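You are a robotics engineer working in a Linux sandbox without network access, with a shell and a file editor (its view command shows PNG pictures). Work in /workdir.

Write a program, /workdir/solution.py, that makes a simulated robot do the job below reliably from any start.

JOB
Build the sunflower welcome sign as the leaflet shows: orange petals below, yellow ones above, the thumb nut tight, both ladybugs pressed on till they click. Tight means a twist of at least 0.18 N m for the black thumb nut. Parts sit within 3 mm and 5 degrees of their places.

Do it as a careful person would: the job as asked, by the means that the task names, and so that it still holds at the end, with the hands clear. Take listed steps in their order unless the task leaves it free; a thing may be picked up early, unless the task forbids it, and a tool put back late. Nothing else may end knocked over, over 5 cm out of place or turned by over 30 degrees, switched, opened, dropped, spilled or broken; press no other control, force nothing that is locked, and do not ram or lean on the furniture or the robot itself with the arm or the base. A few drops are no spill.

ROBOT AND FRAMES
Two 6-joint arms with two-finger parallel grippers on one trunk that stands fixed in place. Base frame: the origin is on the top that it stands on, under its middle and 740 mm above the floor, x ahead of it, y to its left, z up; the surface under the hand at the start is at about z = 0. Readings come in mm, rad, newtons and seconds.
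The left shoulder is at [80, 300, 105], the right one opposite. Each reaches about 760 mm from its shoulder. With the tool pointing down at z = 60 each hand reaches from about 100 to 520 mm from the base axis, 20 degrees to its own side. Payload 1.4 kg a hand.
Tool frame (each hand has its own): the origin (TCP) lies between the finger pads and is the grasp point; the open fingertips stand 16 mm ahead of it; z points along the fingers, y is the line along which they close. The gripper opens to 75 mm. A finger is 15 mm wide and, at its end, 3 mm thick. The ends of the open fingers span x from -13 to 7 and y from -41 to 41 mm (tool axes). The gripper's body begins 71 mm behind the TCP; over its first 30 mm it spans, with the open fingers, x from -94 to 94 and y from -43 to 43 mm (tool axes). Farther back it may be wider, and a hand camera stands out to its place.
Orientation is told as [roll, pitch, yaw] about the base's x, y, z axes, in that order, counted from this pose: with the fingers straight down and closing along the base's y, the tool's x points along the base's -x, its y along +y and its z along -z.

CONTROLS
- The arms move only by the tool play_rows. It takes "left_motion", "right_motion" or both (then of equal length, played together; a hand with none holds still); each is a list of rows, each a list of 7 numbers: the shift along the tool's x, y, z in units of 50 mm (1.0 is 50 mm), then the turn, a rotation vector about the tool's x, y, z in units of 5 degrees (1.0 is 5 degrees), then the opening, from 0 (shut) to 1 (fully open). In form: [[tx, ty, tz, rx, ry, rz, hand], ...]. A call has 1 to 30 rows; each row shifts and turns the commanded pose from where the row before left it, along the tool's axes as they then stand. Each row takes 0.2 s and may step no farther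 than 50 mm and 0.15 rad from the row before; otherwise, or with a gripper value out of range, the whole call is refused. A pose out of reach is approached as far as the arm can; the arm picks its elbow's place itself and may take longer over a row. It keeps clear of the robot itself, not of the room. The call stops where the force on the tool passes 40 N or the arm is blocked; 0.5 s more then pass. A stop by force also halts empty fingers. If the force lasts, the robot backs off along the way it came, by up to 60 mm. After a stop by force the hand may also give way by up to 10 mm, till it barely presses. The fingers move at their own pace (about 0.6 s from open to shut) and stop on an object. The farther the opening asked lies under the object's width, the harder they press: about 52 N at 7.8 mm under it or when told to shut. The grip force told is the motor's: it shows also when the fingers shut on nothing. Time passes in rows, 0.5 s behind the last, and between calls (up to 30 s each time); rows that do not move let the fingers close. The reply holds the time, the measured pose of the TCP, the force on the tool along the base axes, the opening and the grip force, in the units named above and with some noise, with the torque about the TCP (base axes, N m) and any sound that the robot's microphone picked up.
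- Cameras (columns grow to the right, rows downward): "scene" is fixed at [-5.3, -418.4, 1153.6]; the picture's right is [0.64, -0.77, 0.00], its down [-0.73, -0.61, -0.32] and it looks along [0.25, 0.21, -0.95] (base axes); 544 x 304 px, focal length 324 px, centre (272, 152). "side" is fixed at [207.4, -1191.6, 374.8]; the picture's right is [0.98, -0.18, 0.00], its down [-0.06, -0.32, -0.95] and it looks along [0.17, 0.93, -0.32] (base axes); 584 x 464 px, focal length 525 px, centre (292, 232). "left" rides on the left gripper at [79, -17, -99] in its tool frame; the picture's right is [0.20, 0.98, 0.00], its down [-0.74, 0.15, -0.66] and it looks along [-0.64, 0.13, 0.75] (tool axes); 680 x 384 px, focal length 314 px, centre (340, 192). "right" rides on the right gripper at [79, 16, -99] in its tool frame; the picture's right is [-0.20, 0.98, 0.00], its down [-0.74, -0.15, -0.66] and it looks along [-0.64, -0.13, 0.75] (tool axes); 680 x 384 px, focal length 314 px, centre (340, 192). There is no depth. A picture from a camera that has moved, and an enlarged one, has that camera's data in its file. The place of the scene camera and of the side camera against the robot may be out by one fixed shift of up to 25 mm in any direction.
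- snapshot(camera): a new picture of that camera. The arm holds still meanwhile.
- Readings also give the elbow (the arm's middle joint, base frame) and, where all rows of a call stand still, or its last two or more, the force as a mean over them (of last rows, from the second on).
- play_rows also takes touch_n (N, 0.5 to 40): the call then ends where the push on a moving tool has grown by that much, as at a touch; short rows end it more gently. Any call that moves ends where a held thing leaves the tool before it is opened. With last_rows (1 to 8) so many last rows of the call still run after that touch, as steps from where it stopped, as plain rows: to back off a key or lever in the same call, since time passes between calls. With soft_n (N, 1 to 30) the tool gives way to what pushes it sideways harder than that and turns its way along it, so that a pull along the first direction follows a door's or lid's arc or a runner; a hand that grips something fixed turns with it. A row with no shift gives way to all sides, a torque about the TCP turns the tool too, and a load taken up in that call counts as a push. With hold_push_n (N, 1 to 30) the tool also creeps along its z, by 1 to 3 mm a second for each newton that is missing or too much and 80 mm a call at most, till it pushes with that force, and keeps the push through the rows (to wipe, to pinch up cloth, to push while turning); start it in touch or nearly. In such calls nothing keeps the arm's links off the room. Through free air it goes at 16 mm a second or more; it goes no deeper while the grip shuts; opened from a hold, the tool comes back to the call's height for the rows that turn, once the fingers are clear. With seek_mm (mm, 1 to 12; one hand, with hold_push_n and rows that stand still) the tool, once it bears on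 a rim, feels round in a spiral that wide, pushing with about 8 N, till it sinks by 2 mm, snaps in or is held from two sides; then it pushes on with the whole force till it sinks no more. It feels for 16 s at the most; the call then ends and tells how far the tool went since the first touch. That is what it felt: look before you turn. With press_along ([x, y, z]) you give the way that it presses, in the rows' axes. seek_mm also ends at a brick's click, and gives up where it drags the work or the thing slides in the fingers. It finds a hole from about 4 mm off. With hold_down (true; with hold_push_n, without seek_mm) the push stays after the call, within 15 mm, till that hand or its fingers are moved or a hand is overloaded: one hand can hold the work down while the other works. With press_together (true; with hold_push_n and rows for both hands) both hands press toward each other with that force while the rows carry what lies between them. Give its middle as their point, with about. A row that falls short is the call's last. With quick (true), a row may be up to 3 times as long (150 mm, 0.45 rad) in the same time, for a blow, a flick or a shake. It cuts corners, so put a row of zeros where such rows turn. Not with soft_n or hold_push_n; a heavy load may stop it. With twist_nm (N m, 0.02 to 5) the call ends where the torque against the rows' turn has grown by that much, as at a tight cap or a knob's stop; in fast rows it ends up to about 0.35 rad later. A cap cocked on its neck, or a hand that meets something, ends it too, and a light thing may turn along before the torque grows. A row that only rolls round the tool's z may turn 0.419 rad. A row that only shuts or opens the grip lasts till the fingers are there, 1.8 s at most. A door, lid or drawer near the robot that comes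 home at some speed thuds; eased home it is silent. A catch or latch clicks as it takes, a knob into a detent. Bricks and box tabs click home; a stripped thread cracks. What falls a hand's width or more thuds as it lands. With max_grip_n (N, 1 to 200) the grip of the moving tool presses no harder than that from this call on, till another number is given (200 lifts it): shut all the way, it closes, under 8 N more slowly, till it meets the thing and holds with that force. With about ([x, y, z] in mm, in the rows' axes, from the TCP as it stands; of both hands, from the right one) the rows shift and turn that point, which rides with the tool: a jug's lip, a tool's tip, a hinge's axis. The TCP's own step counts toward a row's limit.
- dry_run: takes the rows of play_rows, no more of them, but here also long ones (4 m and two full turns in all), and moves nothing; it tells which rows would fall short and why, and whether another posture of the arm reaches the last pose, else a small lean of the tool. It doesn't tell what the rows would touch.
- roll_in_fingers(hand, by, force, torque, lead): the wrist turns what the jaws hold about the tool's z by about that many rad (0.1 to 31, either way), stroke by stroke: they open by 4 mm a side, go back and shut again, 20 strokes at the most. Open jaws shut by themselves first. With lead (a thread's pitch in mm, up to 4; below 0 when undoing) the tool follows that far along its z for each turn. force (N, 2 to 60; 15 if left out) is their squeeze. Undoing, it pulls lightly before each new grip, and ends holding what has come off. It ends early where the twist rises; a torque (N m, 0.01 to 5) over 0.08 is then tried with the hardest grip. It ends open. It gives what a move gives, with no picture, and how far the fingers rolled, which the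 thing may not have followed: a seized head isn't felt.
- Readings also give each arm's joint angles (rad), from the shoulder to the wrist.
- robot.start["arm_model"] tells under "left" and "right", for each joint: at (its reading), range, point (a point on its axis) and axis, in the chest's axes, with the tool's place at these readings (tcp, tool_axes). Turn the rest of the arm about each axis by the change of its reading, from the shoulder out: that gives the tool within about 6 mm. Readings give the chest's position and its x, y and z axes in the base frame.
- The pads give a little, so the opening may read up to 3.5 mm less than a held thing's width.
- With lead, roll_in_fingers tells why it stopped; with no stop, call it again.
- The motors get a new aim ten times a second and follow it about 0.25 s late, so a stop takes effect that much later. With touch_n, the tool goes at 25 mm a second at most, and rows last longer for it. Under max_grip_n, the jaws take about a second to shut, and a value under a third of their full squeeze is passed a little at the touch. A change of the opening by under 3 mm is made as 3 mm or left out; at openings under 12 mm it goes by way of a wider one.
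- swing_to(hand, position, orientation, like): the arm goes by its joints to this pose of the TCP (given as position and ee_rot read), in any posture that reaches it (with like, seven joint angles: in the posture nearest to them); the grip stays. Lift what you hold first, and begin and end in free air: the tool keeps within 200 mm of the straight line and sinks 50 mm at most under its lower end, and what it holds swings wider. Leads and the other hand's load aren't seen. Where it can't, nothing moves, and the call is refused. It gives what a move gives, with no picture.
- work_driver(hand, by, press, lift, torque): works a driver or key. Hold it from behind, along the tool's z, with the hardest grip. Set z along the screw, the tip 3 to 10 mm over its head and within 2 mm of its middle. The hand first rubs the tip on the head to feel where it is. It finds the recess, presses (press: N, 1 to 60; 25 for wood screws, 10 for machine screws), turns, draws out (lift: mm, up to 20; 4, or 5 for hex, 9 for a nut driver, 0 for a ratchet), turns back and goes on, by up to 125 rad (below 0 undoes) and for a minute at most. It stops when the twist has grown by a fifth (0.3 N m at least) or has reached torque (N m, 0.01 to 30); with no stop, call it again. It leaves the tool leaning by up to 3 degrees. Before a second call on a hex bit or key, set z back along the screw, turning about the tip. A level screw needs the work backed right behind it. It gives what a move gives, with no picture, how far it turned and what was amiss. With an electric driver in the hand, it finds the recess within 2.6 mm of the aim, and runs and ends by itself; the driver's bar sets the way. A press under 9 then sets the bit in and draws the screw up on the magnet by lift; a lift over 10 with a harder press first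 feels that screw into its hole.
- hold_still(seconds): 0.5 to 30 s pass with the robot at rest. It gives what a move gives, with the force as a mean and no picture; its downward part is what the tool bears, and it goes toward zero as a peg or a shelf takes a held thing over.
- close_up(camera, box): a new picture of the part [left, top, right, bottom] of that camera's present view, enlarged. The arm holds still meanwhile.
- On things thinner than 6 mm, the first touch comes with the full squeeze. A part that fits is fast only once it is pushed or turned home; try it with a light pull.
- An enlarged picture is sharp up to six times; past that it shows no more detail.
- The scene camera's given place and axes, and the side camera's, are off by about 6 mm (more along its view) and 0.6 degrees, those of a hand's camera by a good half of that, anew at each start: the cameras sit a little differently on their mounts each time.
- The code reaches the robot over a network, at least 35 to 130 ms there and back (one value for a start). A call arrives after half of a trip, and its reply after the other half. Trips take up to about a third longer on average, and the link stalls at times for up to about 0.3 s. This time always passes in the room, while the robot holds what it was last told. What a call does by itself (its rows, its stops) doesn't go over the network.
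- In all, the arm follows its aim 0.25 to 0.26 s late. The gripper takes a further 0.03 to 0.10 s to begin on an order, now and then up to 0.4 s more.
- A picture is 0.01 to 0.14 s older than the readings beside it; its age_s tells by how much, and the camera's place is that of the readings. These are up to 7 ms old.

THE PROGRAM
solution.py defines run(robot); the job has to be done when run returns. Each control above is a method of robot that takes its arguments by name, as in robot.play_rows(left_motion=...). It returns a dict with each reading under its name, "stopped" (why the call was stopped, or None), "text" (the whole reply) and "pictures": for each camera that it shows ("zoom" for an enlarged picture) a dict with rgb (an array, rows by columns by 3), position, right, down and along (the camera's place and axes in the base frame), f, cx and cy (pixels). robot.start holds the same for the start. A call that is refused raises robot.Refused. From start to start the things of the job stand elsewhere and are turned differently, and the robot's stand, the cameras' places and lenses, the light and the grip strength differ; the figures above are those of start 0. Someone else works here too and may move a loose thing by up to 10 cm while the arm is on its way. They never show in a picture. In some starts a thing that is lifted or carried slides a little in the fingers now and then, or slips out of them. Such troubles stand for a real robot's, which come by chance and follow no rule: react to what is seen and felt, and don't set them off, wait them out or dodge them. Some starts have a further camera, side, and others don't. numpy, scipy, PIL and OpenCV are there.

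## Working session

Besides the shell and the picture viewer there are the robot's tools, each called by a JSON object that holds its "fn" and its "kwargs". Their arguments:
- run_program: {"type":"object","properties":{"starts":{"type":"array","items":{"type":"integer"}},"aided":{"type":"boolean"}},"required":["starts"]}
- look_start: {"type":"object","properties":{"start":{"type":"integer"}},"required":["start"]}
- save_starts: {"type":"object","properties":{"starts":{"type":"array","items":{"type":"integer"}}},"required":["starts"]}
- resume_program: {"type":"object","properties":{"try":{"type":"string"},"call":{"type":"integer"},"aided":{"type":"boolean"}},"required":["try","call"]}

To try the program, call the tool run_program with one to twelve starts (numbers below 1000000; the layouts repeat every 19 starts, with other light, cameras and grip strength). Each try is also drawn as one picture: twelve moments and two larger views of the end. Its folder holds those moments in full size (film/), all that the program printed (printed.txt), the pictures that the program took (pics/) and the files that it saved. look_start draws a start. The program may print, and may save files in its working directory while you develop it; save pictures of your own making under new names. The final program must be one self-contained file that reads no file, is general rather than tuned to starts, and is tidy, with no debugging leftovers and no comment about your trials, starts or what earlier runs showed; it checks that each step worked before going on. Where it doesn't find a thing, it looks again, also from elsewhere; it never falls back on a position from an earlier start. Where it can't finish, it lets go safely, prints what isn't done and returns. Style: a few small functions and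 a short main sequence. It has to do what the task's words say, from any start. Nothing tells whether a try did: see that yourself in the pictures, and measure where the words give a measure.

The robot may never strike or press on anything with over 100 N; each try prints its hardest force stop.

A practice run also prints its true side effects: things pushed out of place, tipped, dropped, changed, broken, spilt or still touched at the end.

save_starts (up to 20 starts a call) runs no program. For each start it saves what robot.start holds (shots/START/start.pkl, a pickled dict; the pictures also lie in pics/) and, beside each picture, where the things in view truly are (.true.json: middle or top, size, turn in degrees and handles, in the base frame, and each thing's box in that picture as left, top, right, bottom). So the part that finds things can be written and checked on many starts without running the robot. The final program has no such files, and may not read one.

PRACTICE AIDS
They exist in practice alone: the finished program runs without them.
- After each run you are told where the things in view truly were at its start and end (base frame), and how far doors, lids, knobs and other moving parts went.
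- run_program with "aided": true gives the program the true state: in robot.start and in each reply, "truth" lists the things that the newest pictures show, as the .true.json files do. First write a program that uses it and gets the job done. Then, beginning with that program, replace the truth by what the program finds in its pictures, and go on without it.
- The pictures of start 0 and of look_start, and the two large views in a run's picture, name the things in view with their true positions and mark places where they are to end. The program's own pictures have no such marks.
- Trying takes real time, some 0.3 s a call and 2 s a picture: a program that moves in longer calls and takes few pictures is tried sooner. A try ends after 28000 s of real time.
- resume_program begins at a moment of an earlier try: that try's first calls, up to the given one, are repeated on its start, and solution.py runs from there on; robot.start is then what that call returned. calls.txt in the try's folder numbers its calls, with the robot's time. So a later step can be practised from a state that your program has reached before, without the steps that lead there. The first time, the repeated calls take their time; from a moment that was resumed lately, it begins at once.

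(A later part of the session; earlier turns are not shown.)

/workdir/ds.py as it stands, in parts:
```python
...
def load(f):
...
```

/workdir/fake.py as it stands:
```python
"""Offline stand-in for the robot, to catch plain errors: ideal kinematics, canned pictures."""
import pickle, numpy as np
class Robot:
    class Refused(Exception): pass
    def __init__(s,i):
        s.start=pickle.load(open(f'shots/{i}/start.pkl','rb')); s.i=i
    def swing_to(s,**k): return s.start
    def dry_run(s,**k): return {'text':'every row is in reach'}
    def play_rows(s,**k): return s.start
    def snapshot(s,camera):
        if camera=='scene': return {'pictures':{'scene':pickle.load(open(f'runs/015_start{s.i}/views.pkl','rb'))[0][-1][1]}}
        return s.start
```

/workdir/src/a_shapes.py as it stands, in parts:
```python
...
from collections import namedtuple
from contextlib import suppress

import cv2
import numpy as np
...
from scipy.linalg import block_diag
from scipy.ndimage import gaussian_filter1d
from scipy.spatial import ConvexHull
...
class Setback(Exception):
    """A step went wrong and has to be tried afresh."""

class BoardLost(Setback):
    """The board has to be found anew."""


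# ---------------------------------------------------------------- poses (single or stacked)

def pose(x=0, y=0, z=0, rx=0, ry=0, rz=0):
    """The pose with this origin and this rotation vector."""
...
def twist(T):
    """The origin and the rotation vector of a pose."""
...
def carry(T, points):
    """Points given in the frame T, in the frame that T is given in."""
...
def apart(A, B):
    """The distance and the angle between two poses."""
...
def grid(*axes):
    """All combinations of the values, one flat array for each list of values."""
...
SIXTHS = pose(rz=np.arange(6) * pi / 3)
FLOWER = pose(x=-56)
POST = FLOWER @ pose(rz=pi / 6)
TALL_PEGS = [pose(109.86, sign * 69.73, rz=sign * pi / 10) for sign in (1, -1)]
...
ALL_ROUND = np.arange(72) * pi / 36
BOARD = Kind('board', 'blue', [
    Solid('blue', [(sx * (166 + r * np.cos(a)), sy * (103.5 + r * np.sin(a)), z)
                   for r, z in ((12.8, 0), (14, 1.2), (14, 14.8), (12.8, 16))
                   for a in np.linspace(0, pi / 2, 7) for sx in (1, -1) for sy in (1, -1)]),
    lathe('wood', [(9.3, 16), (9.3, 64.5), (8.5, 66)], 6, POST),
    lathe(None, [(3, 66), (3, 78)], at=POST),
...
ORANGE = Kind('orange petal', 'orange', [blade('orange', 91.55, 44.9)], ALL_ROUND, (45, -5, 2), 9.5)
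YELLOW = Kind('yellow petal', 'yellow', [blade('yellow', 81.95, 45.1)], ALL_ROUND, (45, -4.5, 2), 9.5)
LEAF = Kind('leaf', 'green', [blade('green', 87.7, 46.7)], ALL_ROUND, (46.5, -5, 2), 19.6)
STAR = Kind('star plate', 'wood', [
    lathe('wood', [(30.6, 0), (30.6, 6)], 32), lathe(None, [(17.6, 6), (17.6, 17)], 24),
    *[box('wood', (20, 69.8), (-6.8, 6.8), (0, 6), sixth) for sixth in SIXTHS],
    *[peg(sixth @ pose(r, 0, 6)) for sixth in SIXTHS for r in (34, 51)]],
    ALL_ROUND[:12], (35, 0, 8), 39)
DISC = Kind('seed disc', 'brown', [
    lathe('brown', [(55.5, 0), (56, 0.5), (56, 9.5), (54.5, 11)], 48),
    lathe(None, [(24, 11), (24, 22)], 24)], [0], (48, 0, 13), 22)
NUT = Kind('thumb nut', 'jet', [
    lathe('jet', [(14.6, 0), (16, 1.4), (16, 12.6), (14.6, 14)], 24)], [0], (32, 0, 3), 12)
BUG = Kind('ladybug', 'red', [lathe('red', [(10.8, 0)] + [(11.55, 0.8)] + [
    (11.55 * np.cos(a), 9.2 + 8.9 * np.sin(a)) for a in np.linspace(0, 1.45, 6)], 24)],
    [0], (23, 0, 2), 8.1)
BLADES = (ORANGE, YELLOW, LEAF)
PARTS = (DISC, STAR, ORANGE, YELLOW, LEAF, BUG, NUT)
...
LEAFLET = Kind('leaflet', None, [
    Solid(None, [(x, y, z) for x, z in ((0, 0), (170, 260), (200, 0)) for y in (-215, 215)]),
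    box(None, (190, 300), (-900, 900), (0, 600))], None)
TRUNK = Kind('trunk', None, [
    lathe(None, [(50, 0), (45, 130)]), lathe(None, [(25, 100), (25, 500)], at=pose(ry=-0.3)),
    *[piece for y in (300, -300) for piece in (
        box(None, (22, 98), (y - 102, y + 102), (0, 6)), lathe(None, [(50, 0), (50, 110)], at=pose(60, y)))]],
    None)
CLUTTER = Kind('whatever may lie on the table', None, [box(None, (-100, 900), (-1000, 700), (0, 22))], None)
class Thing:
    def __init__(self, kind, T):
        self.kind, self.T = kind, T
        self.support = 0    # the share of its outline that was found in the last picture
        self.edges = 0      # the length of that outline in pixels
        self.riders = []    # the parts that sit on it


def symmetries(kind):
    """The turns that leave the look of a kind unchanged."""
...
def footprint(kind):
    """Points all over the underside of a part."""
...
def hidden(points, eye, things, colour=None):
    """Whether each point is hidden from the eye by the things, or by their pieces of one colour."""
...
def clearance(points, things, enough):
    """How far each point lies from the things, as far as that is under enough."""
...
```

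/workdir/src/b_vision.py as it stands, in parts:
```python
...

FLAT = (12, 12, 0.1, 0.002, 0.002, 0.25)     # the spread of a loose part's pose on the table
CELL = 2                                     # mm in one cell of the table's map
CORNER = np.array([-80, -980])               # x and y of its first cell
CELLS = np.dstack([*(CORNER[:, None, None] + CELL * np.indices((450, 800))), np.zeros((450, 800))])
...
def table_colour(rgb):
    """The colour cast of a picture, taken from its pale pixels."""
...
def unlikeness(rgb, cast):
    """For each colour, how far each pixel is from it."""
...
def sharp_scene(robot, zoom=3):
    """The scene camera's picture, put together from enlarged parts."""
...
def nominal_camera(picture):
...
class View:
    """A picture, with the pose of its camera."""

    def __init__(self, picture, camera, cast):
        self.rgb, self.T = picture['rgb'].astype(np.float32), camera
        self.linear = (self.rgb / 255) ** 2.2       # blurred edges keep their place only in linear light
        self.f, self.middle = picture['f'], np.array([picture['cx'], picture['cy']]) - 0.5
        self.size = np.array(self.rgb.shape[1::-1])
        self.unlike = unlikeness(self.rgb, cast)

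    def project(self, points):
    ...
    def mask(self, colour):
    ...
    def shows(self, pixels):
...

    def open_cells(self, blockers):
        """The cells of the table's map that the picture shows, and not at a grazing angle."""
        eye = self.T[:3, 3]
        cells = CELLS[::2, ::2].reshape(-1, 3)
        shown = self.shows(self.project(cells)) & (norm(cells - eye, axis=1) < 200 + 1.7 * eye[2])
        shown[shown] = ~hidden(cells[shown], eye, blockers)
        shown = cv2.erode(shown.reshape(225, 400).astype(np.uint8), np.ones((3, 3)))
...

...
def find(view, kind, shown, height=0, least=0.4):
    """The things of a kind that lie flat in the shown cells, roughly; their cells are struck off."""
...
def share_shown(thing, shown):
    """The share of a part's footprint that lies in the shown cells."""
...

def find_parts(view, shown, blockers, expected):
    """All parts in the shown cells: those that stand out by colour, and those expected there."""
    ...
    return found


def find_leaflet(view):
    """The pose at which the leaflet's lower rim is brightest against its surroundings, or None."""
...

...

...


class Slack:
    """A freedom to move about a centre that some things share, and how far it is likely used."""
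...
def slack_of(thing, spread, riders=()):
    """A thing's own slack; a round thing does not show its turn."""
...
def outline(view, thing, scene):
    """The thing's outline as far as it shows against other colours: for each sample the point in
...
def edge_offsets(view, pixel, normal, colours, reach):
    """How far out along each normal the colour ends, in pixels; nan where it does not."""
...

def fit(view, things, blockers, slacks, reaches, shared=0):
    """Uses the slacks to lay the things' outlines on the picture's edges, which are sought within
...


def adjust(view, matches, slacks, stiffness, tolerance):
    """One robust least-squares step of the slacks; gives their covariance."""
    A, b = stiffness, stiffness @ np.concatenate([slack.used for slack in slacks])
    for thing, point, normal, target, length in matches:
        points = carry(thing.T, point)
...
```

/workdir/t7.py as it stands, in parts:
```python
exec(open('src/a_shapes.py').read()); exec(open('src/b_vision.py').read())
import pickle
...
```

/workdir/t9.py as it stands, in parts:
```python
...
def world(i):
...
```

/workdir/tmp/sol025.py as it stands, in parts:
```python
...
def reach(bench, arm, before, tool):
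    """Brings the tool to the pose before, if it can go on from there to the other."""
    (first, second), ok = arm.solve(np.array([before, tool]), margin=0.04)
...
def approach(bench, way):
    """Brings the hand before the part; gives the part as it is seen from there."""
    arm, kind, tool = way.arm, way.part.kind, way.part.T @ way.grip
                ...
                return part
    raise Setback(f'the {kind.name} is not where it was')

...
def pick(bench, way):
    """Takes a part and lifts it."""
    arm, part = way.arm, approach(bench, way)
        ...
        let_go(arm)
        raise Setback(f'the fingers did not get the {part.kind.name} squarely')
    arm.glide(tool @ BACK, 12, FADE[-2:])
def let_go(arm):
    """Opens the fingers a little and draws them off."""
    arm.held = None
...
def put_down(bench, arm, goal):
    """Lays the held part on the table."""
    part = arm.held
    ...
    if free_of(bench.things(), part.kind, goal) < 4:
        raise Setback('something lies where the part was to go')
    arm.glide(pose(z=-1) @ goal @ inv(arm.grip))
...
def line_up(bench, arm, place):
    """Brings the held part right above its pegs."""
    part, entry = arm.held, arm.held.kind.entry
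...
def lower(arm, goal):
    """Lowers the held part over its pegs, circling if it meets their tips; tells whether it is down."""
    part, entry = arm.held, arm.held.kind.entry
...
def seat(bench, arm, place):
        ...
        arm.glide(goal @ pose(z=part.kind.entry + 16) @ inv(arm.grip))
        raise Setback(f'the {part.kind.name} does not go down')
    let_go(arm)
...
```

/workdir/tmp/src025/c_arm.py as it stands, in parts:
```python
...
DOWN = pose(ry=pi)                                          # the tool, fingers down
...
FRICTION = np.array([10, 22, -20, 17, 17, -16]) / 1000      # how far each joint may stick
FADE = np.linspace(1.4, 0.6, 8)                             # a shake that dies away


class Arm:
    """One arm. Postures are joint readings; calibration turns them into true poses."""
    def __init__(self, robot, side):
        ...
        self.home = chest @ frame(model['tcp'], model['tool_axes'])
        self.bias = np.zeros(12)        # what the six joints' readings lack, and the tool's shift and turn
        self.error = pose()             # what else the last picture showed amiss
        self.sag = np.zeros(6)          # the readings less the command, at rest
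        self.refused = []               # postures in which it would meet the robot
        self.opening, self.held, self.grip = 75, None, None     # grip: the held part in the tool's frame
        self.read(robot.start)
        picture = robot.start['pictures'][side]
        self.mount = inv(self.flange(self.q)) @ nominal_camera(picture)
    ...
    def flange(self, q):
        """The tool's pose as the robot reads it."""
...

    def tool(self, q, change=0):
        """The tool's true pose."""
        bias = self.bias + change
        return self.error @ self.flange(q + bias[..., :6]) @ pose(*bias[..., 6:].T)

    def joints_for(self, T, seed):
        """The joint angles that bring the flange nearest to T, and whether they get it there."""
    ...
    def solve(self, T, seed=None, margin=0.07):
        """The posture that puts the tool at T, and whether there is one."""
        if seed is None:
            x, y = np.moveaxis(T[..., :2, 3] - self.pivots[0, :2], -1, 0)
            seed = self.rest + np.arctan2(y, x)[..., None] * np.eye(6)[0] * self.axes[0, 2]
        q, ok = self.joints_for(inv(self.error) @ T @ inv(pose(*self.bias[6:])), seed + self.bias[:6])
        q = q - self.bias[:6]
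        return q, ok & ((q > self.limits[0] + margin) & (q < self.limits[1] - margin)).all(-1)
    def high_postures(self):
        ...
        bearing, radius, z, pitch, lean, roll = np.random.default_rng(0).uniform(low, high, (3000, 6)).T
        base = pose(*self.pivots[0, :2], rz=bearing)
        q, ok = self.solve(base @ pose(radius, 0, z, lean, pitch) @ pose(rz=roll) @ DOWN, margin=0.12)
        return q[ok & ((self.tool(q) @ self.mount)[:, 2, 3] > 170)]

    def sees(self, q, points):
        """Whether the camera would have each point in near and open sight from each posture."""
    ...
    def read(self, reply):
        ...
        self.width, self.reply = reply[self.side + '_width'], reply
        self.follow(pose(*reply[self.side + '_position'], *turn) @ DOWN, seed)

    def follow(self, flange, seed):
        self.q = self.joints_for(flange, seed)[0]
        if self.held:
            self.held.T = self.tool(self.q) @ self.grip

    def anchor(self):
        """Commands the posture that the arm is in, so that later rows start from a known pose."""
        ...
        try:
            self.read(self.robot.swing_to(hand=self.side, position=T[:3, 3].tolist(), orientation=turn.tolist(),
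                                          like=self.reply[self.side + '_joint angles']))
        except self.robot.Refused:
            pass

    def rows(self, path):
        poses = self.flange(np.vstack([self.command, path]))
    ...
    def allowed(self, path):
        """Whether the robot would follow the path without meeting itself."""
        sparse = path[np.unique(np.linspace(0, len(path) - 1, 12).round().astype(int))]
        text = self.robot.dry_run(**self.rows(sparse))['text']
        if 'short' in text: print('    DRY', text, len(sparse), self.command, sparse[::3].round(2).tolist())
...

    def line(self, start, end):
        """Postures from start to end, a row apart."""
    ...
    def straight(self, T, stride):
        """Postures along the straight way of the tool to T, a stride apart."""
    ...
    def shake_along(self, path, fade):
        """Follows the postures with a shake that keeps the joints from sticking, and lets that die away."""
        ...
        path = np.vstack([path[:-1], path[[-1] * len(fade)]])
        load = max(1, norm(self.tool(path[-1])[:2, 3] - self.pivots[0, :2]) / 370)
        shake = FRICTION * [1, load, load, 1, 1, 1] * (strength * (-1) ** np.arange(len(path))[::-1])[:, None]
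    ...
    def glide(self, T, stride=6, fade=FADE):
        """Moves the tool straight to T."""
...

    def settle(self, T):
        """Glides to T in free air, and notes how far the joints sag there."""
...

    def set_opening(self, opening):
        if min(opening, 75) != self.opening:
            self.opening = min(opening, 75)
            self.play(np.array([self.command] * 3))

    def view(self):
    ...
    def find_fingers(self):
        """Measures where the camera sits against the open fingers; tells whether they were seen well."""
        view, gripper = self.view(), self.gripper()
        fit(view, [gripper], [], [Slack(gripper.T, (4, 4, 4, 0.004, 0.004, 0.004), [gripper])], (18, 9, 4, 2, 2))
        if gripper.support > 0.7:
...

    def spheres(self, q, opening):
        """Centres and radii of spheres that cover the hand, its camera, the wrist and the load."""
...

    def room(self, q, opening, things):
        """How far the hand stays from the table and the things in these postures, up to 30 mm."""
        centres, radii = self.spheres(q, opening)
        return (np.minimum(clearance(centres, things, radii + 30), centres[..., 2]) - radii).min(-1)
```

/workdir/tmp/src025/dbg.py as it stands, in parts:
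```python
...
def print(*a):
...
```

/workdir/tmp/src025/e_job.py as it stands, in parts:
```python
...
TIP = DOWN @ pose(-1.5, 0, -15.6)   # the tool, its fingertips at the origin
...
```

```bash
cd /workdir; grep -h -A3 -e DRY -e 'fell short' -e 'out of reach' runs/025_start*/log.txt | grep -v -e '^   fit' -e checkpoint | cut -c1-420 | head -50; cat tmp/t9a.txt tmp/t9b.txt | cut -c1-260
```

```text
SETBACK the pose is out of reach
SETBACK the robot is in its own way
SETBACK the pose is out of reach
star plate right cost 0.8 [ 342.2 -546.2   56.5] seat [ 276.6 -219.2  119.7] tilt 0.0 311.5
--
    DRY right hand would fall short: row 12 (row 12: the arm would meet the robot's body; short by 20.0 mm and 0.0 rad; no clear posture reaches the last pose from here; it does with the tool turned by [-0.105, 0.244, 0.0] rad about the base axes) 12 [0.13 0.01 1.95 0.82 1.63 0.18] [[0.13, -0.05, 1.95, 0.82, 1.63, 0.18], [0.49, 0.1, 1.69, 0.93, 1.71, 0.41], [0.99, 0.39, 1.32, 1.07, 1.82, 0.74], [1.49, 0.68, 0.95, 1.2
SETBACK the robot is in its own way
yellow petal right cost 3.8 [150.7 196.2  24.1] seat [ 372.1 -321.5  -60.8] tilt 0.28 889.0
    DRY right hand would fall short: row 12 (row 12: the arm would meet the robot's body; short by 41.0 mm and 0.035 rad; no clear posture reaches the last pose from here) 12 [0.13 0.01 1.95 0.82 1.63 0.18] [[0.13, -0.05, 1.95, 0.82, 1.63, 0.18], [0.52, 0.08, 1.75, 0.91, 1.69, -0.39], [1.01, 0.31, 1.5, 1.02, 1.76, -1.09], [1.5, 0.54, 1.25, 1.13, 1.82, -1.8]]
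SETBACK the robot is in its own way
yellow petal left cost 4.4 [ 407.7  220.  -133.7] ferry [188.2 -15.6 179.1] tilt 0.0 889.0
--
    DRY right hand would fall short: row 12 (row 12: the arm would meet the robot's body; short by 32.0 mm and 0.035 rad; no clear posture reaches the last pose from here; it does with the tool turned by [0.07, 0.227, 0.087] rad about the base axes) 12 [ 0.1   0.05  1.89  1.27  1.58 -0.89] [[0.1, -0.01, 1.89, 1.27, 1.58, -0.89], [0.52, 0.12, 1.68, 1.21, 1.72, -0.32], [1.0, 0.34, 1.44, 1.13, 1.88, 0.34], [1.56, 0.58, 
SETBACK the robot is in its own way
yellow petal right cost 6.3 [150.7 196.2  24.1] seat [ 372.3 -321.9  -60.2] tilt 0.68 1011.0
    DRY right hand would fall short: row 11, 12 (row 11: the arm would meet the robot's body; short by 8.0 mm and 0.0 rad; no clear posture reaches the last pose from here; it does with the tool turned by [-0.209, 0.489, 0.0] rad about the base axes) 12 [ 0.1   0.05  1.89  1.27  1.58 -0.89] [[0.1, -0.01, 1.89, 1.27, 1.58, -0.89], [0.51, 0.15, 1.73, 1.17, 1.75, -0.34], [1.06, 0.37, 1.52, 1.05, 1.97, 0.39], [1.54, 0.56
SETBACK the robot is in its own way
seed disc right cost 1.1 [ 128.6 -555.8    0. ] seat [ 339.4 -266.1  -60. ] tilt 0.15 1011.0
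--
SETBACK the arm fell short
yellow petal right cost 0.8 [119.4 117.2 -19.1] seat [ 241.9 -211.1 -121. ] tilt 0.0 962.3
--
SETBACK the arm fell short
yellow petal right cost 0.8 [118.3 117.3 -19.2] seat [ 241.9 -211.  -121. ] tilt 0.0 974.1
--
SETBACK the arm fell short
yellow petal right cost 0.8 [119.7 117.1 -19.3] seat [ 242. -211. -121.] tilt 0.0 984.5
--
SETBACK the arm fell short
seed disc right cost 0.8 [ 253.1 -508.7    0. ] seat [ 274.8 -155.1 -121. ] tilt 0.0 996.7
--
SETBACK the way is out of reach
orange petal left cost 1.7 [ 287.   301.  -164.5] seat [ 269.5 -125.4  147.7] tilt 0.2 350.6
--
SETBACK the way is out of reach
    STOP 414.2 stopped in row 3 (left hand): the held thing left the tool; the commanded pose is now the measured one tool [160.2 123.9  62.4 -33.4 171.5   0.9] q [ 0.92 -0.25  2.28  1.05  1.63  1.31] F [-1.3, 2.5, -0.3] joints allow a turn about the tool's z of: [3.665, -0.698] | chest position: [-0.1, 0.1, 105.1] | chest axes: [[1.0, 0.0, 0.0], [0.0, 1.0, 0.0], [0.0, 0.0, 1.0]] | stopped in row 3 (left hand): the h
SETBACK stopped in row 3 (left hand): the held thing left the tool; the commanded pose is now the measured one
--
SETBACK the arm fell short
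yellow petal right cost 1.4 [ 108.4  154.8 -146. ] seat [ 264.1 -172.8 -175.6] tilt 0.2 658.7
--
SETBACK the arm fell short
yellow petal right cost 1.4 [ 109.5  154.4 -146.1] seat [ 264.1 -172.8 -175.6] tilt 0.2 670.3
--
SETBACK the arm fell short
yellow petal right cost 1.4 [ 109.5  154.1 -146. ] seat [ 264.  -172.9 -175.5] tilt 0.2 685.9
--
SETBACK the arm fell short
seed disc right cost 1.0 [ 228.  -487.2    0. ] seat [ 328.8 -167.5   63.5] tilt 0.0 701.5
0 16s oR1 oR1 oR1 >L5 oR2 >L7 oR3 >R11 oR5 sR1 yR1 >L3 yR1 >L4 yR1 >L4 yR1 >L9 yR4 >L11 yR5 sR1 lR3
1 18s oR1 oR1 oR1 oR1 oL5 >R7 oR4 ~R11 sR3 yR1 >L3 yR1 >L4 yR1 >R5 yR1 >L7 yR2 >L9 yR4 sR1 lR1
2 10s oR1 oR1 oR1 oR1 oR2 ~L9 >L4 oR1 sR1 yR1 yR2 yR2 >L4 yR1 >L4 yR1 ~L7 >L4 yR1 sR1 lR1
3 9s oR1 oL2 oL3 oL3 >R5 oR1 ~L7 oL2 sR1 yR1 yL2 yL2 yL2 >L4 yR1 >L5 yR2 sR1 lR2
4 11s oR1 oR1 oR1 oR1 oR1 >L4 oR1 sR3 yR1 yR2 >L3 yR1 >L4 yR1 >L6 yR1 >L6 yR1 sR1 ~R6 lR1
5 11s oR1 oR1 oR3 oR4 >L4 oR1 ~L10 oR2 sR1 yR2 yR2 >L4 yR1 >L4 yR1 >L4 yR1 >R6 yR1 sR1 ~R9 lR1
6 10s oR1 oR1 oR1 oR3 >L4 oR1 oR5 sR1 yR1 yL2 yL3 >L3 yR1 >L4 yR1 >L6 yR1 sR1 lR1
7 12s oR1 oR2 oR2 oL2 oR3 oR4 sR1 yR3 yL3 >L4 yR1 >L4 yR1 yL4 ~L13 >L4 yR1 sR1 lR1
8 14s oR1 oR1 >L4 oR1 >L4 oR1 >L6 oR1 >R8 oR1 sR1 yR1 yR1 yR2 yR3 >L4 yR1 ~L19 >R5 yR1 sR1 >R5 lR1
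9 12s oR1 oR1 oR2 oR3 >L4 oR1 >L6 oR2 sR1 yR1 yR1 >L3 yR1 >L4 yR1 >L4 yR1 >L5 yR1 sR1 lR1
10 11s oR1 oR1 oR1 oR2 oR3 >L5 oR1 sR3 yR1 yR1 >L3 yR1 >L4 yR1 >L4 yR1 ~L9 >L4 yR1 sR1 ~R12 lR2
11 18s oR1 oR1 oR2 oR2 >L4 oR1 ~L9 oL4 sR1 yL2 yL2 yL3 >L4 yR1 >L6 yR1 >L6 yR1 sR5 lR1
12 10s oR1 oR1 oL3 >L3 oR1 >L4 oR1 >R6 oR2 sR1 yR1 yR2 yR3 >L4 yR1 >L5 yR1 >R6 yR1 sR1 lR4
13 15s oR1 oR1 oR2 oR2 >L4 oR1 ~L9 >L4 oR1 sR1 yR3 yL4 >L3 yR1 >L4 yR1 >L5 yR1 ~L5 yR1 sR1 ~R8 lR1
14 16s oR1 oR1 oR1 oR2 oR7 >R12 oR7 sR3 yR1 yR1 yR3 yL5 >L8 yR5 >L10 yR7 sR3 >R4 lR1
15 13s oR1 oR1 oR1 oR1 oR2 >R6 oR2 sR1 yR1 yR1 >L4 yR1 >L4 yR1 >L4 yR1 ~L3 yR2 sR1 ~R11 lR1
16 11s oR1 oR1 oR1 oR2 oR3 ~R8 oR2 sR1 yR1 yR1 >L3 yR1 >L4 yR1 yR5 >L6 yR1 sR1 lR1
17 10s oL1 oL1 oL2 oL3 oL4 >L4 oR1 sR1 yL2 yL2 yL2 yL2 yL3 ~L10 >L5 yR1 sR2 >R4 lR2
18 8s oR1 oR1 oR2 oR2 oR3 >L4 oR1 sR2 yR2 yR2 yR3 >L4 yR1 >L6 yR1 ~R12 yR2 sR1 >R4 lR1
```

```bash
cd /workdir; grep -h -B3 'fell short' runs/025_start*/log.txt | grep -v -e '^   fit' -e checkpoint | cut -c1-520 | head -12; grep -n -B8 -A3 'fell short' runs/025_start6/log.txt | head -30 | cut -c1-300; cat src/e_x2.py
```

```text
yellow petal right cost 0.8 [120.6 115.5 -18.6] seat [ 241.8 -211.2 -121. ] tilt 0.0 937.6
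    STOP 961.5 None tool [ 114.3  116.9   20.4 -176.8   31.1    1. ] q [ 1.55  0.65  1.35  1.05  1.56 -1.3 ] F [-0.2, -2.6, -0.8] s the arm can: row 3 (row 3: the arm would meet the robot's body; short by 5.0 mm and 0.035 rad) | right joints allow a turn about the tool's z of: [3.491, -0.698] | chest position: [-0.2, 0.0, 104.9] | chest axes: [[1.0, 0.0, 0.0], [0.0, 1.0, 0.0], [0.0, 0.0, 1.0]]
SETBACK the arm fell short
--
yellow petal right cost 0.8 [119.4 117.2 -19.1] seat [ 241.9 -211.1 -121. ] tilt 0.0 962.3
    STOP 973.2 None tool [ 111.3  118.8   32.8 -177.5   29.4   -0.1] q [ 1.56  0.66  1.3   1.11  1.57 -1.3 ] F [0.0, -0.9, 1.3] the arm can: row 13 (row 13: the arm would meet the robot's body; short by 3.0 mm and 0.017 rad) | right joints allow a turn about the tool's z of: [3.491, -0.698] | chest position: [-0.2, 0.0, 104.9] | chest axes: [[1.0, 0.0, 0.0], [0.0, 1.0, 0.0], [0.0, 0.0, 1.0]]
SETBACK the arm fell short
--
yellow petal right cost 0.8 [118.3 117.3 -19.2] seat [ 241.9 -211.  -121. ] tilt 0.0 974.1
    STOP 983.7 None tool [112.6 117.   22.5 177.4 -30.2  -0.4] q [ 1.55  0.66  1.33  1.07  1.56 -1.3 ] F [-0.1, -3.0, -1.4] the arm can: row 15 (row 15: the arm would meet the robot's body; short by 4.0 mm and 0.035 rad) | right joints allow a turn about the tool's z of: [3.491, -0.698] | chest position: [-0.2, 0.0, 104.9] | chest axes: [[1.0, 0.0, 0.0], [0.0, 1.0, 0.0], [0.0, 0.0, 1.0]]
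SETBACK the arm fell short
--
153-    down 22 [ 0.   0.4 22.   0.   0.   0. ] [0.2, 0.0, 0.6]
154-    down -2 [ 0.4 -0.2  1.  -0.6  0.   0. ] [-0.8, -0.2, 0.1]
155-   fit68 [-0.3  0.1 -0.9 -0.1  0.1  0. ] bo0.94/781 or0.90/81 or0.85/100 or0.87/95 or0.75/51 or0.81/245 st0.90/1052 le0.95/132 la0.88/63
156-    sits [-0.3 -0.6  0.5  0.  -0.4 -0. ] 0.9
157-== checkpoint 381
158-yellow petal right cost 0.8 [120.6 115.5 -18.6] seat [ 241.8 -211.2 -121. ] tilt 0.0 937.6
159-   fit69 [-0.  -0.1  2.1 -0.1  0.1  0. ] ye0.92/366
160-    STOP 961.5 None tool [ 114.3  116.9   20.4 -176.8   31.1    1. ] q [ 1.55  0.65  1.35  1.05  1.56 -1.3 ] F [-0.2, -2.6, -0.8] s the arm can: row 3 (row 3: the arm would meet the robot's body; short by 5.0 mm and 0.035 rad) | right joints allow a turn about the tool's z of: [3.491, -0.698] | 
161:SETBACK the arm fell short
162-== checkpoint 390
163-yellow petal right cost 0.8 [119.4 117.2 -19.1] seat [ 241.9 -211.1 -121. ] tilt 0.0 962.3
164-   fit70 [-0.  -0.   1.4 -0.1  0.1  0. ] ye0.87/364
165-    STOP 973.2 None tool [ 111.3  118.8   32.8 -177.5   29.4   -0.1] q [ 1.56  0.66  1.3   1.11  1.57 -1.3 ] F [0.0, -0.9, 1.3] the arm can: row 13 (row 13: the arm would meet the robot's body; short by 3.0 mm and 0.017 rad) | right joints allow a turn about the tool's z of: [3.491, -0.698] | ch
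166:SETBACK the arm fell short
167-== checkpoint 396
168-yellow petal right cost 0.8 [118.3 117.3 -19.2] seat [ 241.9 -211.  -121. ] tilt 0.0 974.1
169-   fit71 [ 0.   0.   1.  -0.   0.1  0. ] ye0.90/366
170-    STOP 983.7 None tool [112.6 117.   22.5 177.4 -30.2  -0.4] q [ 1.55  0.66  1.33  1.07  1.56 -1.3 ] F [-0.1, -3.0, -1.4] the arm can: row 15 (row 15: the arm would meet the robot's body; short by 4.0 mm and 0.035 rad) | right joints allow a turn about the tool's z of: [3.491, -0.698] | chest 
171:SETBACK the arm fell short
172-== checkpoint 402
173-yellow petal right cost 0.8 [119.7 117.1 -19.3] seat [ 242. -211. -121.] tilt 0.0 984.5
174-   fit72 [ 0.   0.   1.2 -0.1  0.1  0. ] ye0.97/362
175-    STOP 995.9 None tool [111.6 116.9  24.4 177.5 -29.7  -0.3] q [ 1.56  0.66  1.33  1.08  1.56 -1.3 ] F [0.2, -2.9, -0.6] the arm can: row 15 (row 15: the arm would meet the robot's body; short by 3.0 mm and 0.017 rad) | right joints allow a turn about the tool's z of: [3.491, -0.698] | chest p
176:SETBACK the arm fell short
177-== checkpoint 408
178-seed disc right cost 0.8 [ 253.1 -508.7    0. ] seat [ 274.8 -155.1 -121. ] tilt 0.0 996.7
179-   fit73 [-1.1  0.2 -0.7  0.5 -0.5 -0. ] bo0.97/581 or0.98/97 or0.93/13 st0.93/92 se1.00/476 le0.98/193 la0.83/78
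RESUME = None
def run(robot):
    robot = Counted(robot)
    bench = Bench(robot)
    arm = bench.arms[1]
    bench.park(bench.arms[0])
    base = pose(*arm.pivots[0, :2], rz=-1.15)
    def rep(tag, q):
        print(tag, 'dq', ((arm.q - q) * 1000).round(), 'dT', tw(inv(base) @ arm.tool(arm.q))[:3] - tw(inv(base) @ arm.tool(q))[:3], 'F', arm.reply['left_force'], arm.reply['time'])
    arm.play(arm.line(arm.command, arm.solve(base @ pose(330, 0, 140) @ DOWN)[0]))
    for r, tilt in ((300, 0), (400, 0.1), (470, 0.3), (500, 0.3), (520, 0.3), (520, 0.5), (570, 0.5), (600, 0.68), (640, 0.68), (680, 0.9)):
        q, ok = arm.solve(base @ pose(r, 0, 130) @ pose(ry=-tilt) @ DOWN, margin=0.03)
        print('--', r, tilt, ok, q)
        if not ok: continue
        up = q - 0.1 * np.eye(6)[1]; dn = q + 0.06 * np.eye(6)[1]
        try:
            for via in (up, dn):
                arm.play(arm.line(arm.command, via)); arm.play(np.vstack([arm.line(arm.command, q), [q] * 2])); rep('plain', q)
                s = FRICTION * (FADE * (-1) ** np.arange(8)[::-1])[:, None]
                arm.play(np.vstack([np.repeat(q + s, 2, 0), q])); rep(' dith', q)
        except Setback as e:
            print('SETBACK', e)
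```

```bash
cd /workdir; cat > t28.py <<'E'
from t9 import *
b=world(10); arm=b.arms[0]
print(arm.limits, arm.pivots, arm.rest)
ex=pickle.load(open('tmp/extra.pkl','rb'))
for i in range(19):
    print(i,[(k[:3],[(int(min(np.hypot(T[0,3]-60,T[1,3]-y) for y in (300,-300))),int(T[0,3]),int(T[1,3])) for T in v]) for k,v in ex[i].items()] if isinstance(ex[i],dict) else ex[i])
    if i==0 and not isinstance(ex[i],dict): break
r=np.arange(560,760,3)
for roll in (0,.3,.6,-.3,-.6,1.57):
  o=[]
  for t in (.68,.8,.85,.9,.95,1.0,1.1):
    T=pose(60+r,-300,6+15*abs(np.sin(roll)*np.sin(t))*(roll<1))@pose(ry=-t)@pose(rz=roll)@TIP
    q,ok=arm.solve(T,margin=.03)
    rm=arm.room(q[ok][-1],30*(roll<1),[]) if ok.any() else 0
    c,rad=arm.spheres(q[ok][-1],30); 
    o.append(f"{t}:{r[ok&(q[:,2]>.8)].max()}/{r[ok].max()} cam{(c[:,2]-rad)[rad>0].min():.0f}")
  print(roll,*o)
E
OMP_NUM_THREADS=1 python t28.py
```

```text
[[-2.6 -1.5  0.5 -1.5  0.  -2.1]
 [ 3.   2.1  3.1  1.5  3.1  2.1]] [[  60.  -300.    64. ]
 [  80.  -299.7  104.9]
 [ 195.4 -298.4  342.4]
 [ 447.  -295.6  360.8]
 [ 485.2 -295.1  286.2]
 [ 445.1 -295.1  251.6]] [0.  0.5 1.3 1.4 1.6 0. ]
0 [('leaf', array([[   0.3,   -1. ,    0. ,  620.8],
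       [   1. ,    0.3,    0. , -651.4],
       [   0. ,    0. ,    1. ,    0. ],
       [   0. ,    0. ,    0. ,    1. ]])), ('ladybug', array([[   1. ,    0. ,    0. ,  466.9],
       [   0. ,    1. ,    0. , -640.3],
       [   0. ,    0. ,    1. ,    0. ],
       [   0. ,    0. ,    0. ,    1. ]])), ('ladybug', array([[   1. ,    0. ,    0. ,  311.4],
       [   0. ,    1. ,    0. , -433.1],
       [   0. ,    0. ,    1. ,    0. ],
       [   0. ,    0. ,    0. ,    1. ]])), ('thumb nut', array([[   1. ,    0. ,    0. ,  204.1],
       [   0. ,    1. ,    0. , -516.7],
       [   0. ,    0. ,    1. ,    0. ],
       [   0. ,    0. ,    0. ,    1. ]]))]
0 0.68:623/638 cam24 0.8:653/668 cam6 0.85:665/680 cam-2 0.9:677/692 cam-9 0.95:689/704 cam-17 1.0:698/713 cam-25 1.1:719/734 cam-40
0.3 0.68:623/638 cam26 0.8:656/668 cam8 0.85:668/680 cam1 0.9:677/692 cam-7 0.95:689/704 cam-14 1.0:701/713 cam-22 1.1:719/734 cam-37
0.6 0.68:629/644 cam33 0.8:659/674 cam16 0.85:671/686 cam9 0.9:683/695 cam2 0.95:692/707 cam-5 1.0:704/716 cam-12 1.1:722/737 cam-27
-0.3 0.68:623/638 cam32 0.8:656/668 cam15 0.85:668/680 cam8 0.9:677/692 cam1 0.95:689/704 cam-7 1.0:701/713 cam-14 1.1:719/734 cam-29
-0.6 0.68:629/644 cam35 0.8:659/674 cam28 0.85:671/686 cam23 0.9:683/695 cam16 0.95:692/707 cam9 1.0:704/716 cam2 1.1:722/737 cam-11
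1.57 0.68:662/677 cam19 0.8:689/704 cam10 0.85:701/713 cam6 0.9:710/725 cam2 0.95:719/731 cam-2 1.0:728/740 cam-6 1.1:740/755 cam-13
```

```bash
cd /workdir; grep -h 'heard' runs/025_start*/log.txt | sed -E 's/.*chest axes[^|]*\|//' | sort | uniq -c | sort -rn | head -8 | cut -c1-300; grep -h PRESS runs/025_start{9,12,6}/log.txt | sed -E 's/chest axes[^|]*\|//' | cut -c1-330 | head -14; grep -h sits runs/025_start*/log.txt | awk '{$1="";print}' | tr -d '[]' | python -c "
import sys,numpy as np
a=np.array([[float(x) for x in l.split()] for l in sys.stdin]); np.set_printoptions(precision=2,suppress=True)
print(len(a)); print(np.percentile(np.abs(a),[5,50,80,90,95],axis=0))"
```

```text
      6  heard: snap | stopped in row 15 (right hand): it sank and bears again, or is held from two sides; the commanded pose is now the measured one
      4  heard: snap | stopped in row 11 (right hand): it sank and bears again, or is held from two sides; the commanded pose is now the measured one
      2  heard: snap | stopped in row 9 (right hand): it sank and bears again, or is held from two sides; the commanded pose is now the measured one
      2  heard: snap | stopped in row 10 (right hand): it sank and bears again, or is held from two sides; the commanded pose is now the measured one
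    PRESS 12 {'seek_mm': 3} 1083.3 [-3.2, 0.3, 8.1] None chest axes: [[1.0, 0.0, 0.0001], [0.0, 1.0, -0.0001], [-0.0001, 0.0001, 1.0]]
    PRESS 20 {'seek_mm': 3} 1095.9 [1.4, 0.8, 3.2] stopped in row 15 (right hand): it sank and bears again, or is held from two sides; the commanded pose is now the measured one  heard: snap | stopped in row 15 (right hand): it sank and bears again, or is held from two sides; the commanded pose is now the measured one
    PRESS 30 {'seek_mm': 3} 1114.2 [-3.5, 2.2, 7.6] None chest axes: [[1.0, 0.0, 0.0001], [0.0, 1.0, -0.0001], [-0.0001, 0.0001, 1.0]]
    PRESS 12 {'seek_mm': 3} 1321.5 [1.0, 1.4, 3.5] stopped in row 15 (right hand): it sank and bears again, or is held from two sides; the commanded pose is now the measured one  heard: snap | stopped in row 15 (right hand): it sank and bears again, or is held from two sides; the commanded pose is now the measured one
    PRESS 20 {'seek_mm': 3} 1339.9 [-1.7, 0.9, 9.2] None chest axes: [[1.0, 0.0, 0.0001], [0.0, 1.0, -0.0001], [-0.0001, 0.0001, 1.0]]
    PRESS 30 {'seek_mm': 3} 1358.2 [-1.2, 0.9, 9.3] None chest axes: [[1.0, 0.0, 0.0001], [0.0, 1.0, -0.0001], [-0.0001, 0.0001, 1.0]]
    PRESS 12 {'seek_mm': 3} 1548.6 [0.4, -0.3, 3.5] stopped in row 11 (right hand): it sank and bears again, or is held from two sides; the commanded pose is now the measured one  heard: snap | stopped in row 11 (right hand): it sank and bears again, or is held from two sides; the commanded pose is now the measured one
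    PRESS 20 {'seek_mm': 3} 1567.1 [-3.1, 1.9, 7.2] None chest axes: [[1.0, 0.0, 0.0001], [0.0, 1.0, -0.0001], [-0.0001, 0.0001, 1.0]]
    PRESS 30 {'seek_mm': 3} 1585.6 [-1.0, 1.2, 6.2] None chest axes: [[1.0, 0.0, 0.0001], [0.0, 1.0, -0.0001], [-0.0001, 0.0001, 1.0]]
    PRESS 12 {'seek_mm': 3} 1658.8 [-0.6, -0.5, 4.1] stopped in row 11 (right hand): it sank and bears again, or is held from two sides; the commanded pose is now the measured one  heard: snap | stopped in row 11 (right hand): it sank and bears again, or is held from two sides; the commanded pose is now the measured one
    PRESS 20 {'seek_mm': 3} 1677.3 [0.7, 1.5, 5.1] None chest axes: [[1.0, 0.0, 0.0], [0.0, 1.0, -0.0001], [0.0, 0.0001, 1.0]]
    PRESS 30 {'seek_mm': 3} 1695.8 [1.3, 1.6, 5.9] None chest axes: [[1.0, 0.0, 0.0], [0.0, 1.0, -0.0001], [0.0, 0.0001, 1.0]]
    PRESS 4 {} 612.7 [-0.6, 0.6, 4.6] None chest axes: [[1.0, 0.0, 0.0], [0.0, 1.0, 0.0], [0.0, 0.0, 1.0]]
    PRESS 4 {} 618.5 [-4.3, 0.4, 3.7] None chest axes: [[1.0, 0.0, 0.0], [0.0, 1.0, 0.0], [0.0, 0.0, 1.0]]
74
[[0.   0.   0.   0.   0.   0.   0.73]
 [0.45 0.4  0.65 0.5  0.3  0.1  0.94]
 [0.9  0.6  2.24 1.08 1.08 0.5  0.98]
 [1.1  0.97 3.57 1.5  1.4  0.7  0.99]
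 [1.47 1.4  5.23 1.77 1.7  1.   1.  ]]
```

```bash
cd /workdir; python - <<'E'
p='src/a_shapes.py'; s=open(p).read()
s=s.replace("from contextlib import suppress\n","from contextlib import suppress\nfrom functools import partial\n")
s=s.replace("from scipy.ndimage import gaussian_filter1d","from scipy.ndimage import gaussian_filter, gaussian_filter1d, map_coordinates")
s=s.replace('''

class BoardLost(Setback):
    """The board has to be found anew."""
''','')
s=s.replace("(14.6, 14)], 24)], [0], (32, 0, 3), 12)","(14.6, 14)], 24)], [0], (32, 0, 3), 5.5)")
s=s.replace("""        self.riders = []    # the parts that sit on it
""","""        self.riders = []    # the parts that sit on it
        self.clicked = False
""")
open(p,'w').write(s)

p='src/b_vision.py'; s=open(p).read()
s=s.replace('''FLAT = (12, 12, 0.1, 0.002, 0.002, 0.25)     # the spread of a loose part's pose on the table
''','''FLAT = (12, 12, 0.1, 0.002, 0.002, 0.25)     # the spread of a part's pose: on the table,
ROUGH = (12, 12, 2.5, 0.002, 0.002, 0.25)    # the same while the camera's height is in doubt,
ANYHOW = (8, 8, 8, 0.2, 0.2, 0.25)           # and wherever it may have fallen
''')
s=s.replace('''    """A picture, with the pose of its camera."""
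''','''    """A picture, with the pose of its camera and the things that block its sight."""
''')
s=s.replace('''        self.unlike = unlikeness(self.rgb, cast)
''','''        self.unlike, self.blockers = unlikeness(self.rgb, cast), []
''')
s=s.replace('''    def open_cells(self, blockers):''','''    def open_cells(self, known):''')
s=s.replace("~hidden(cells[shown], eye, blockers)","~hidden(cells[shown], eye, self.blockers + known)")
a=s.index("def find_parts("); b=s.index("def find_leaflet(")
s=s[:a]+'''def both_ways(kind, poses):
    """The poses and, for a blade, the same with its tip to the other side."""
    return [T @ turn for turn in [pose(), pose(x=-10, rz=pi)][:1 + (kind in BLADES)] for T in poses]


def best_fit(views, kind, poses, known, spread, reaches):
    """Fits a thing of the kind from each of the poses; gives the one that the pictures bear out best."""
    trials = [Thing(kind, T) for T in poses]
    for trial in trials:
        fit(views, [trial], known, [slack_of(trial, spread)], reaches)
    return max(trials, key=lambda trial: trial.support * trial.edges ** 0.2)


def find_parts(view, shown, known, expected):
    """All parts in the shown cells: those that stand out by colour, and those expected there."""
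    left, eye = shown.copy(), view.T[:3, 3]
    found = [thing for kind in PARTS for thing in find(view, kind, left)]
    found += [Thing(thing.kind, thing.T) for thing in expected if share_shown(thing, shown) > 0.5
              and not any(t.kind is thing.kind and apart(thing.T, t.T)[0] < 25 for t in found)]
    for thing in found:
        reach = np.clip(8 * view.f / apart(view.T, thing.T)[0], 5, 16)
        T = best_fit([view], thing.kind, both_ways(thing.kind, [thing.T]), known, ROUGH, (reach, 5, 2)).T
        thing.T = pose(*(eye + (T[:3, 3] - eye) * eye[2] / (eye[2] - T[2, 3])), rz=twist(T)[5])
    return found


def colour_votes(view, colour, known, points):
    """For each point 1 where the picture shows the colour and no known thing explains that,
    -1 where it shows another colour, and else 0."""
    eye, pixels = view.T[:3, 3], view.project(points)
    column, row = np.clip(pixels.round(), 0, view.size - 1).astype(int).T
    explained = hidden(eye + 3 * (points - eye), eye, known, colour)
    in_sight = view.shows(pixels) & ~hidden(points, eye, view.blockers + known)
    return in_sight * np.where(view.mask(colour)[row, column], ~explained, -1)


def find_stray(views, part, known, dice):
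    """The best guess for a part that lies anyhow within a hand's width of its last known pose."""
    size, low = (66, 66, 26), np.r_[part.T[:2, 3] - 130, 0]
    points = low + 4 * np.indices(size).reshape(3, -1).T
    votes = sum(colour_votes(view, part.kind.colour, known, points) for view in views).reshape(size).astype(float)
    top = part.kind.solids[0].corners[:, 2].max()
    body = np.vstack([footprint(part.kind) + [0, 0, share * top] for share in (0.2, 0.7)])
    centre = points[gaussian_filter(votes, 2).argmax()]
    poses = pose(*centre, rz=ALL_ROUND) @ pose(z=-top / 2)
    for scatter in (1, 0.6, 0.3, 0.15):
        steps = dice.normal(0, scatter, (3000, 6)) * [12, 12, 8, 0.45, 0.45, 0.3]
        poses = poses[dice.integers(len(poses), size=3000)] @ pose(*steps.T)
        score = map_coordinates(votes, ((carry(poses, body) - low) / 4).T, order=1).mean(0)
        poses = poses[np.argsort(-score * (poses[:, 2, 2] > -0.2))[:40]]
    return best_fit(views, part.kind, [part.T] + both_ways(part.kind, poses[:4]), known, ANYHOW, (14, 8, 4, 2))


'''+s[b:]
a=s.index("def fit("); 
s=s[:a]+'''def fit(views, things, known, slacks, reaches, shared=0):
    """Uses the slacks to lay the things' outlines on the pictures' edges, which are sought within
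    each of the reaches (pixels) in turn. shared adds to the covariance of the first two slacks.
    Gives the covariance that is left."""
    covariance = block_diag(*[slack.covariance for slack in slacks])
    covariance[:12, :12] += shared
    for reach in reaches:
        matches = []
        for thing in things:
            thing.edges = met = 0
            for view in views:
                point, pixel, normal, length, colours = outline(view, thing, things + known + view.blockers)
                if len(point):
                    offset = edge_offsets(view, pixel, normal, colours, reach)
                    ok, target = ~np.isnan(offset), (pixel * normal).sum(1) + offset
                    matches.append((view, thing, point[ok], normal[ok], target[ok], length[ok]))
                    thing.edges, met = thing.edges + length.sum(), met + length[np.abs(offset) < 1.2].sum()
            thing.support = met / max(thing.edges, 1)
        for tolerance in (reach / 2, reach / 3, reach / 4):
            left = adjust(matches, slacks, inv(covariance), tolerance)
    return left


'''+s[s.index("def adjust("):].replace("def adjust(view, matches,","def adjust(matches,").replace("for thing, point, normal, target, length in matches","for view, thing, point, normal, target, length in matches")
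open(p,'w').write(s)

p='src/c_arm.py'; s=open(p).read()
s=s.replace('''FADE = np.linspace(1.4, 0.6, 8)                             # a shake that dies away
''','''FADE = np.linspace(1.4, 0.6, 8)                             # a shake that dies away
BACK = pose(z=-45)                                          # from a grasp to where the hand looks at it
''')
s=s.replace("""        self.bias = np.zeros(12)        # what the six joints' readings lack, and the tool's shift and turn
""","""        self.base = pose(*self.pivots[0, :2])
        self.bias = np.zeros(14)        # what the joints' readings lack, the tool's shift and turn, the base's lean
""")
s=s.replace('''        self.opening, self.held, self.grip = 75, None, None     # grip: the held part in the tool's frame
''','''        self.opening, self.held, self.grip = 75, None, None     # grip: the held part in the tool's frame
        self.calibrated = False
''')
s=s.replace('''    def tool(self, q, change=0):
        """The tool's true pose."""
        bias = self.bias + change
        return self.error @ self.flange(q + bias[..., :6]) @ pose(*bias[..., 6:].T)
''','''    def stance(self, bias):
        """How the whole arm truly stands against its readings."""
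        return self.error @ self.base @ pose(0, 0, 0, *bias[..., 12:].T) @ inv(self.base)

    def tool(self, q, change=0):
        """The tool's true pose."""
        bias = self.bias + change
        return self.stance(bias) @ self.flange(q + bias[..., :6]) @ pose(*bias[..., 6:12].T)

    def radius(self, T):
        """How far a pose lies from the arm's upright axis."""
        return norm(T[..., :2, 3] - self.base[:2, 3], axis=-1)

    def bearing(self, T):
        return np.arctan2(T[..., 1, 3] - self.base[1, 3], T[..., 0, 3] - self.base[0, 3])
''')
s=s.replace('''            x, y = np.moveaxis(T[..., :2, 3] - self.pivots[0, :2], -1, 0)
            seed = self.rest + np.arctan2(y, x)[..., None] * np.eye(6)[0] * self.axes[0, 2]
        q, ok = self.joints_for(inv(self.error) @ T @ inv(pose(*self.bias[6:])), seed + self.bias[:6])
''','''            seed = self.rest + self.bearing(T)[..., None] * np.eye(6)[0] * self.axes[0, 2]
        q, ok = self.joints_for(inv(self.stance(self.bias)) @ T @ inv(pose(*self.bias[6:12])), seed + self.bias[:6])
''')
s=s.replace('''        base = pose(*self.pivots[0, :2], rz=bearing)
        q, ok = self.solve(base @ pose(radius, 0, z, lean, pitch) @ pose(rz=roll) @ DOWN, margin=0.12)
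''','''        tools = self.base @ pose(rz=bearing) @ pose(radius, 0, z, lean, pitch) @ pose(rz=roll) @ DOWN
        q, ok = self.solve(tools, margin=0.12)
''')
s=s.replace('''        self.follow(pose(*reply[self.side + '_position'], *turn) @ DOWN, seed)
''','''        self.follow(pose(*reply[self.side + '_position'], *turn) @ DOWN, seed)
        if self.held and any(sound in reply['text'].partition('heard:')[2] for sound in ('snap', 'click')):
            self.held.clicked = True
''')
s=s.replace('''        try:
            self.read(self.robot.swing_to(hand=self.side, position=T[:3, 3].tolist(), orientation=turn.tolist(),
                                          like=self.reply[self.side + '_joint angles']))
        except self.robot.Refused:
            pass
''','''        with suppress(self.robot.Refused):
            self.read(self.robot.swing_to(hand=self.side, position=T[:3, 3].tolist(), orientation=turn.tolist(),
                                          like=self.reply[self.side + '_joint angles']))
''')
a=s.index("        text = self.robot.dry_run("); b=s.index("    def line(self")
s=s[:a]+'''        return 'short' not in self.robot.dry_run(**self.rows(sparse))['text']

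    def play(self, path, **limits):
        """Follows the postures; tells whether a twist ended that early."""
        for first in range(0, len(path), 30):
            self.read(self.robot.play_rows(**self.rows(path[first:first + 30]), **limits))
            self.command, reason = path[first:first + 30][-1], self.reply['stopped']
            if 'out of reach' in self.reply['text']:
                self.refused.append(self.command)
                reason = reason or 'the arm fell short'
            if reason:
                self.anchor()
                if 'twist' in reason:
                    return True
                raise Setback(reason)
        return False

'''+s[b:]
s=s.replace("load = max(1, norm(self.tool(path[-1])[:2, 3] - self.pivots[0, :2]) / 370)","load = max(1, self.radius(self.tool(path[-1])) / 370)")
a=s.index("    def settle("); b=s.index("    def set_opening(")
s=s[:a]+'''    def settle(self, T, within=np.inf):
        """Glides to T in free air, again if it ends too far off, and notes how far the joints sag there."""
        for _ in range(3):
            self.glide(T)
            self.sag = np.clip(0.4 * self.sag + 0.6 * (self.q - self.command), -0.02, 0.02)
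            if apart(T, self.tool(self.q))[0] < within:
                return

    def lift(self, height=25):
        """Draws the tool straight up or, where it does not reach there, back along its axis."""
        tool = self.tool(self.q)
        for T in (pose(z=height) @ tool, pose(z=height / 2) @ tool @ pose(z=-height), tool @ BACK):
            if self.solve(T, self.q, margin=0.04)[1]:
                return self.glide(T, 12, FADE[-2:])

    def press(self, force, **more):
        """Pushes straight down with the force."""
        rows, down = self.rows(np.array([self.command] * 20)), -self.tool(self.q)[2, :3]
        self.read(self.robot.play_rows(**rows, hold_push_n=force, press_along=down.tolist(), **more))
        self.anchor()

'''+s[b:]
s=s.replace('''    def set_opening(self, opening):
        if min(opening, 75) != self.opening:
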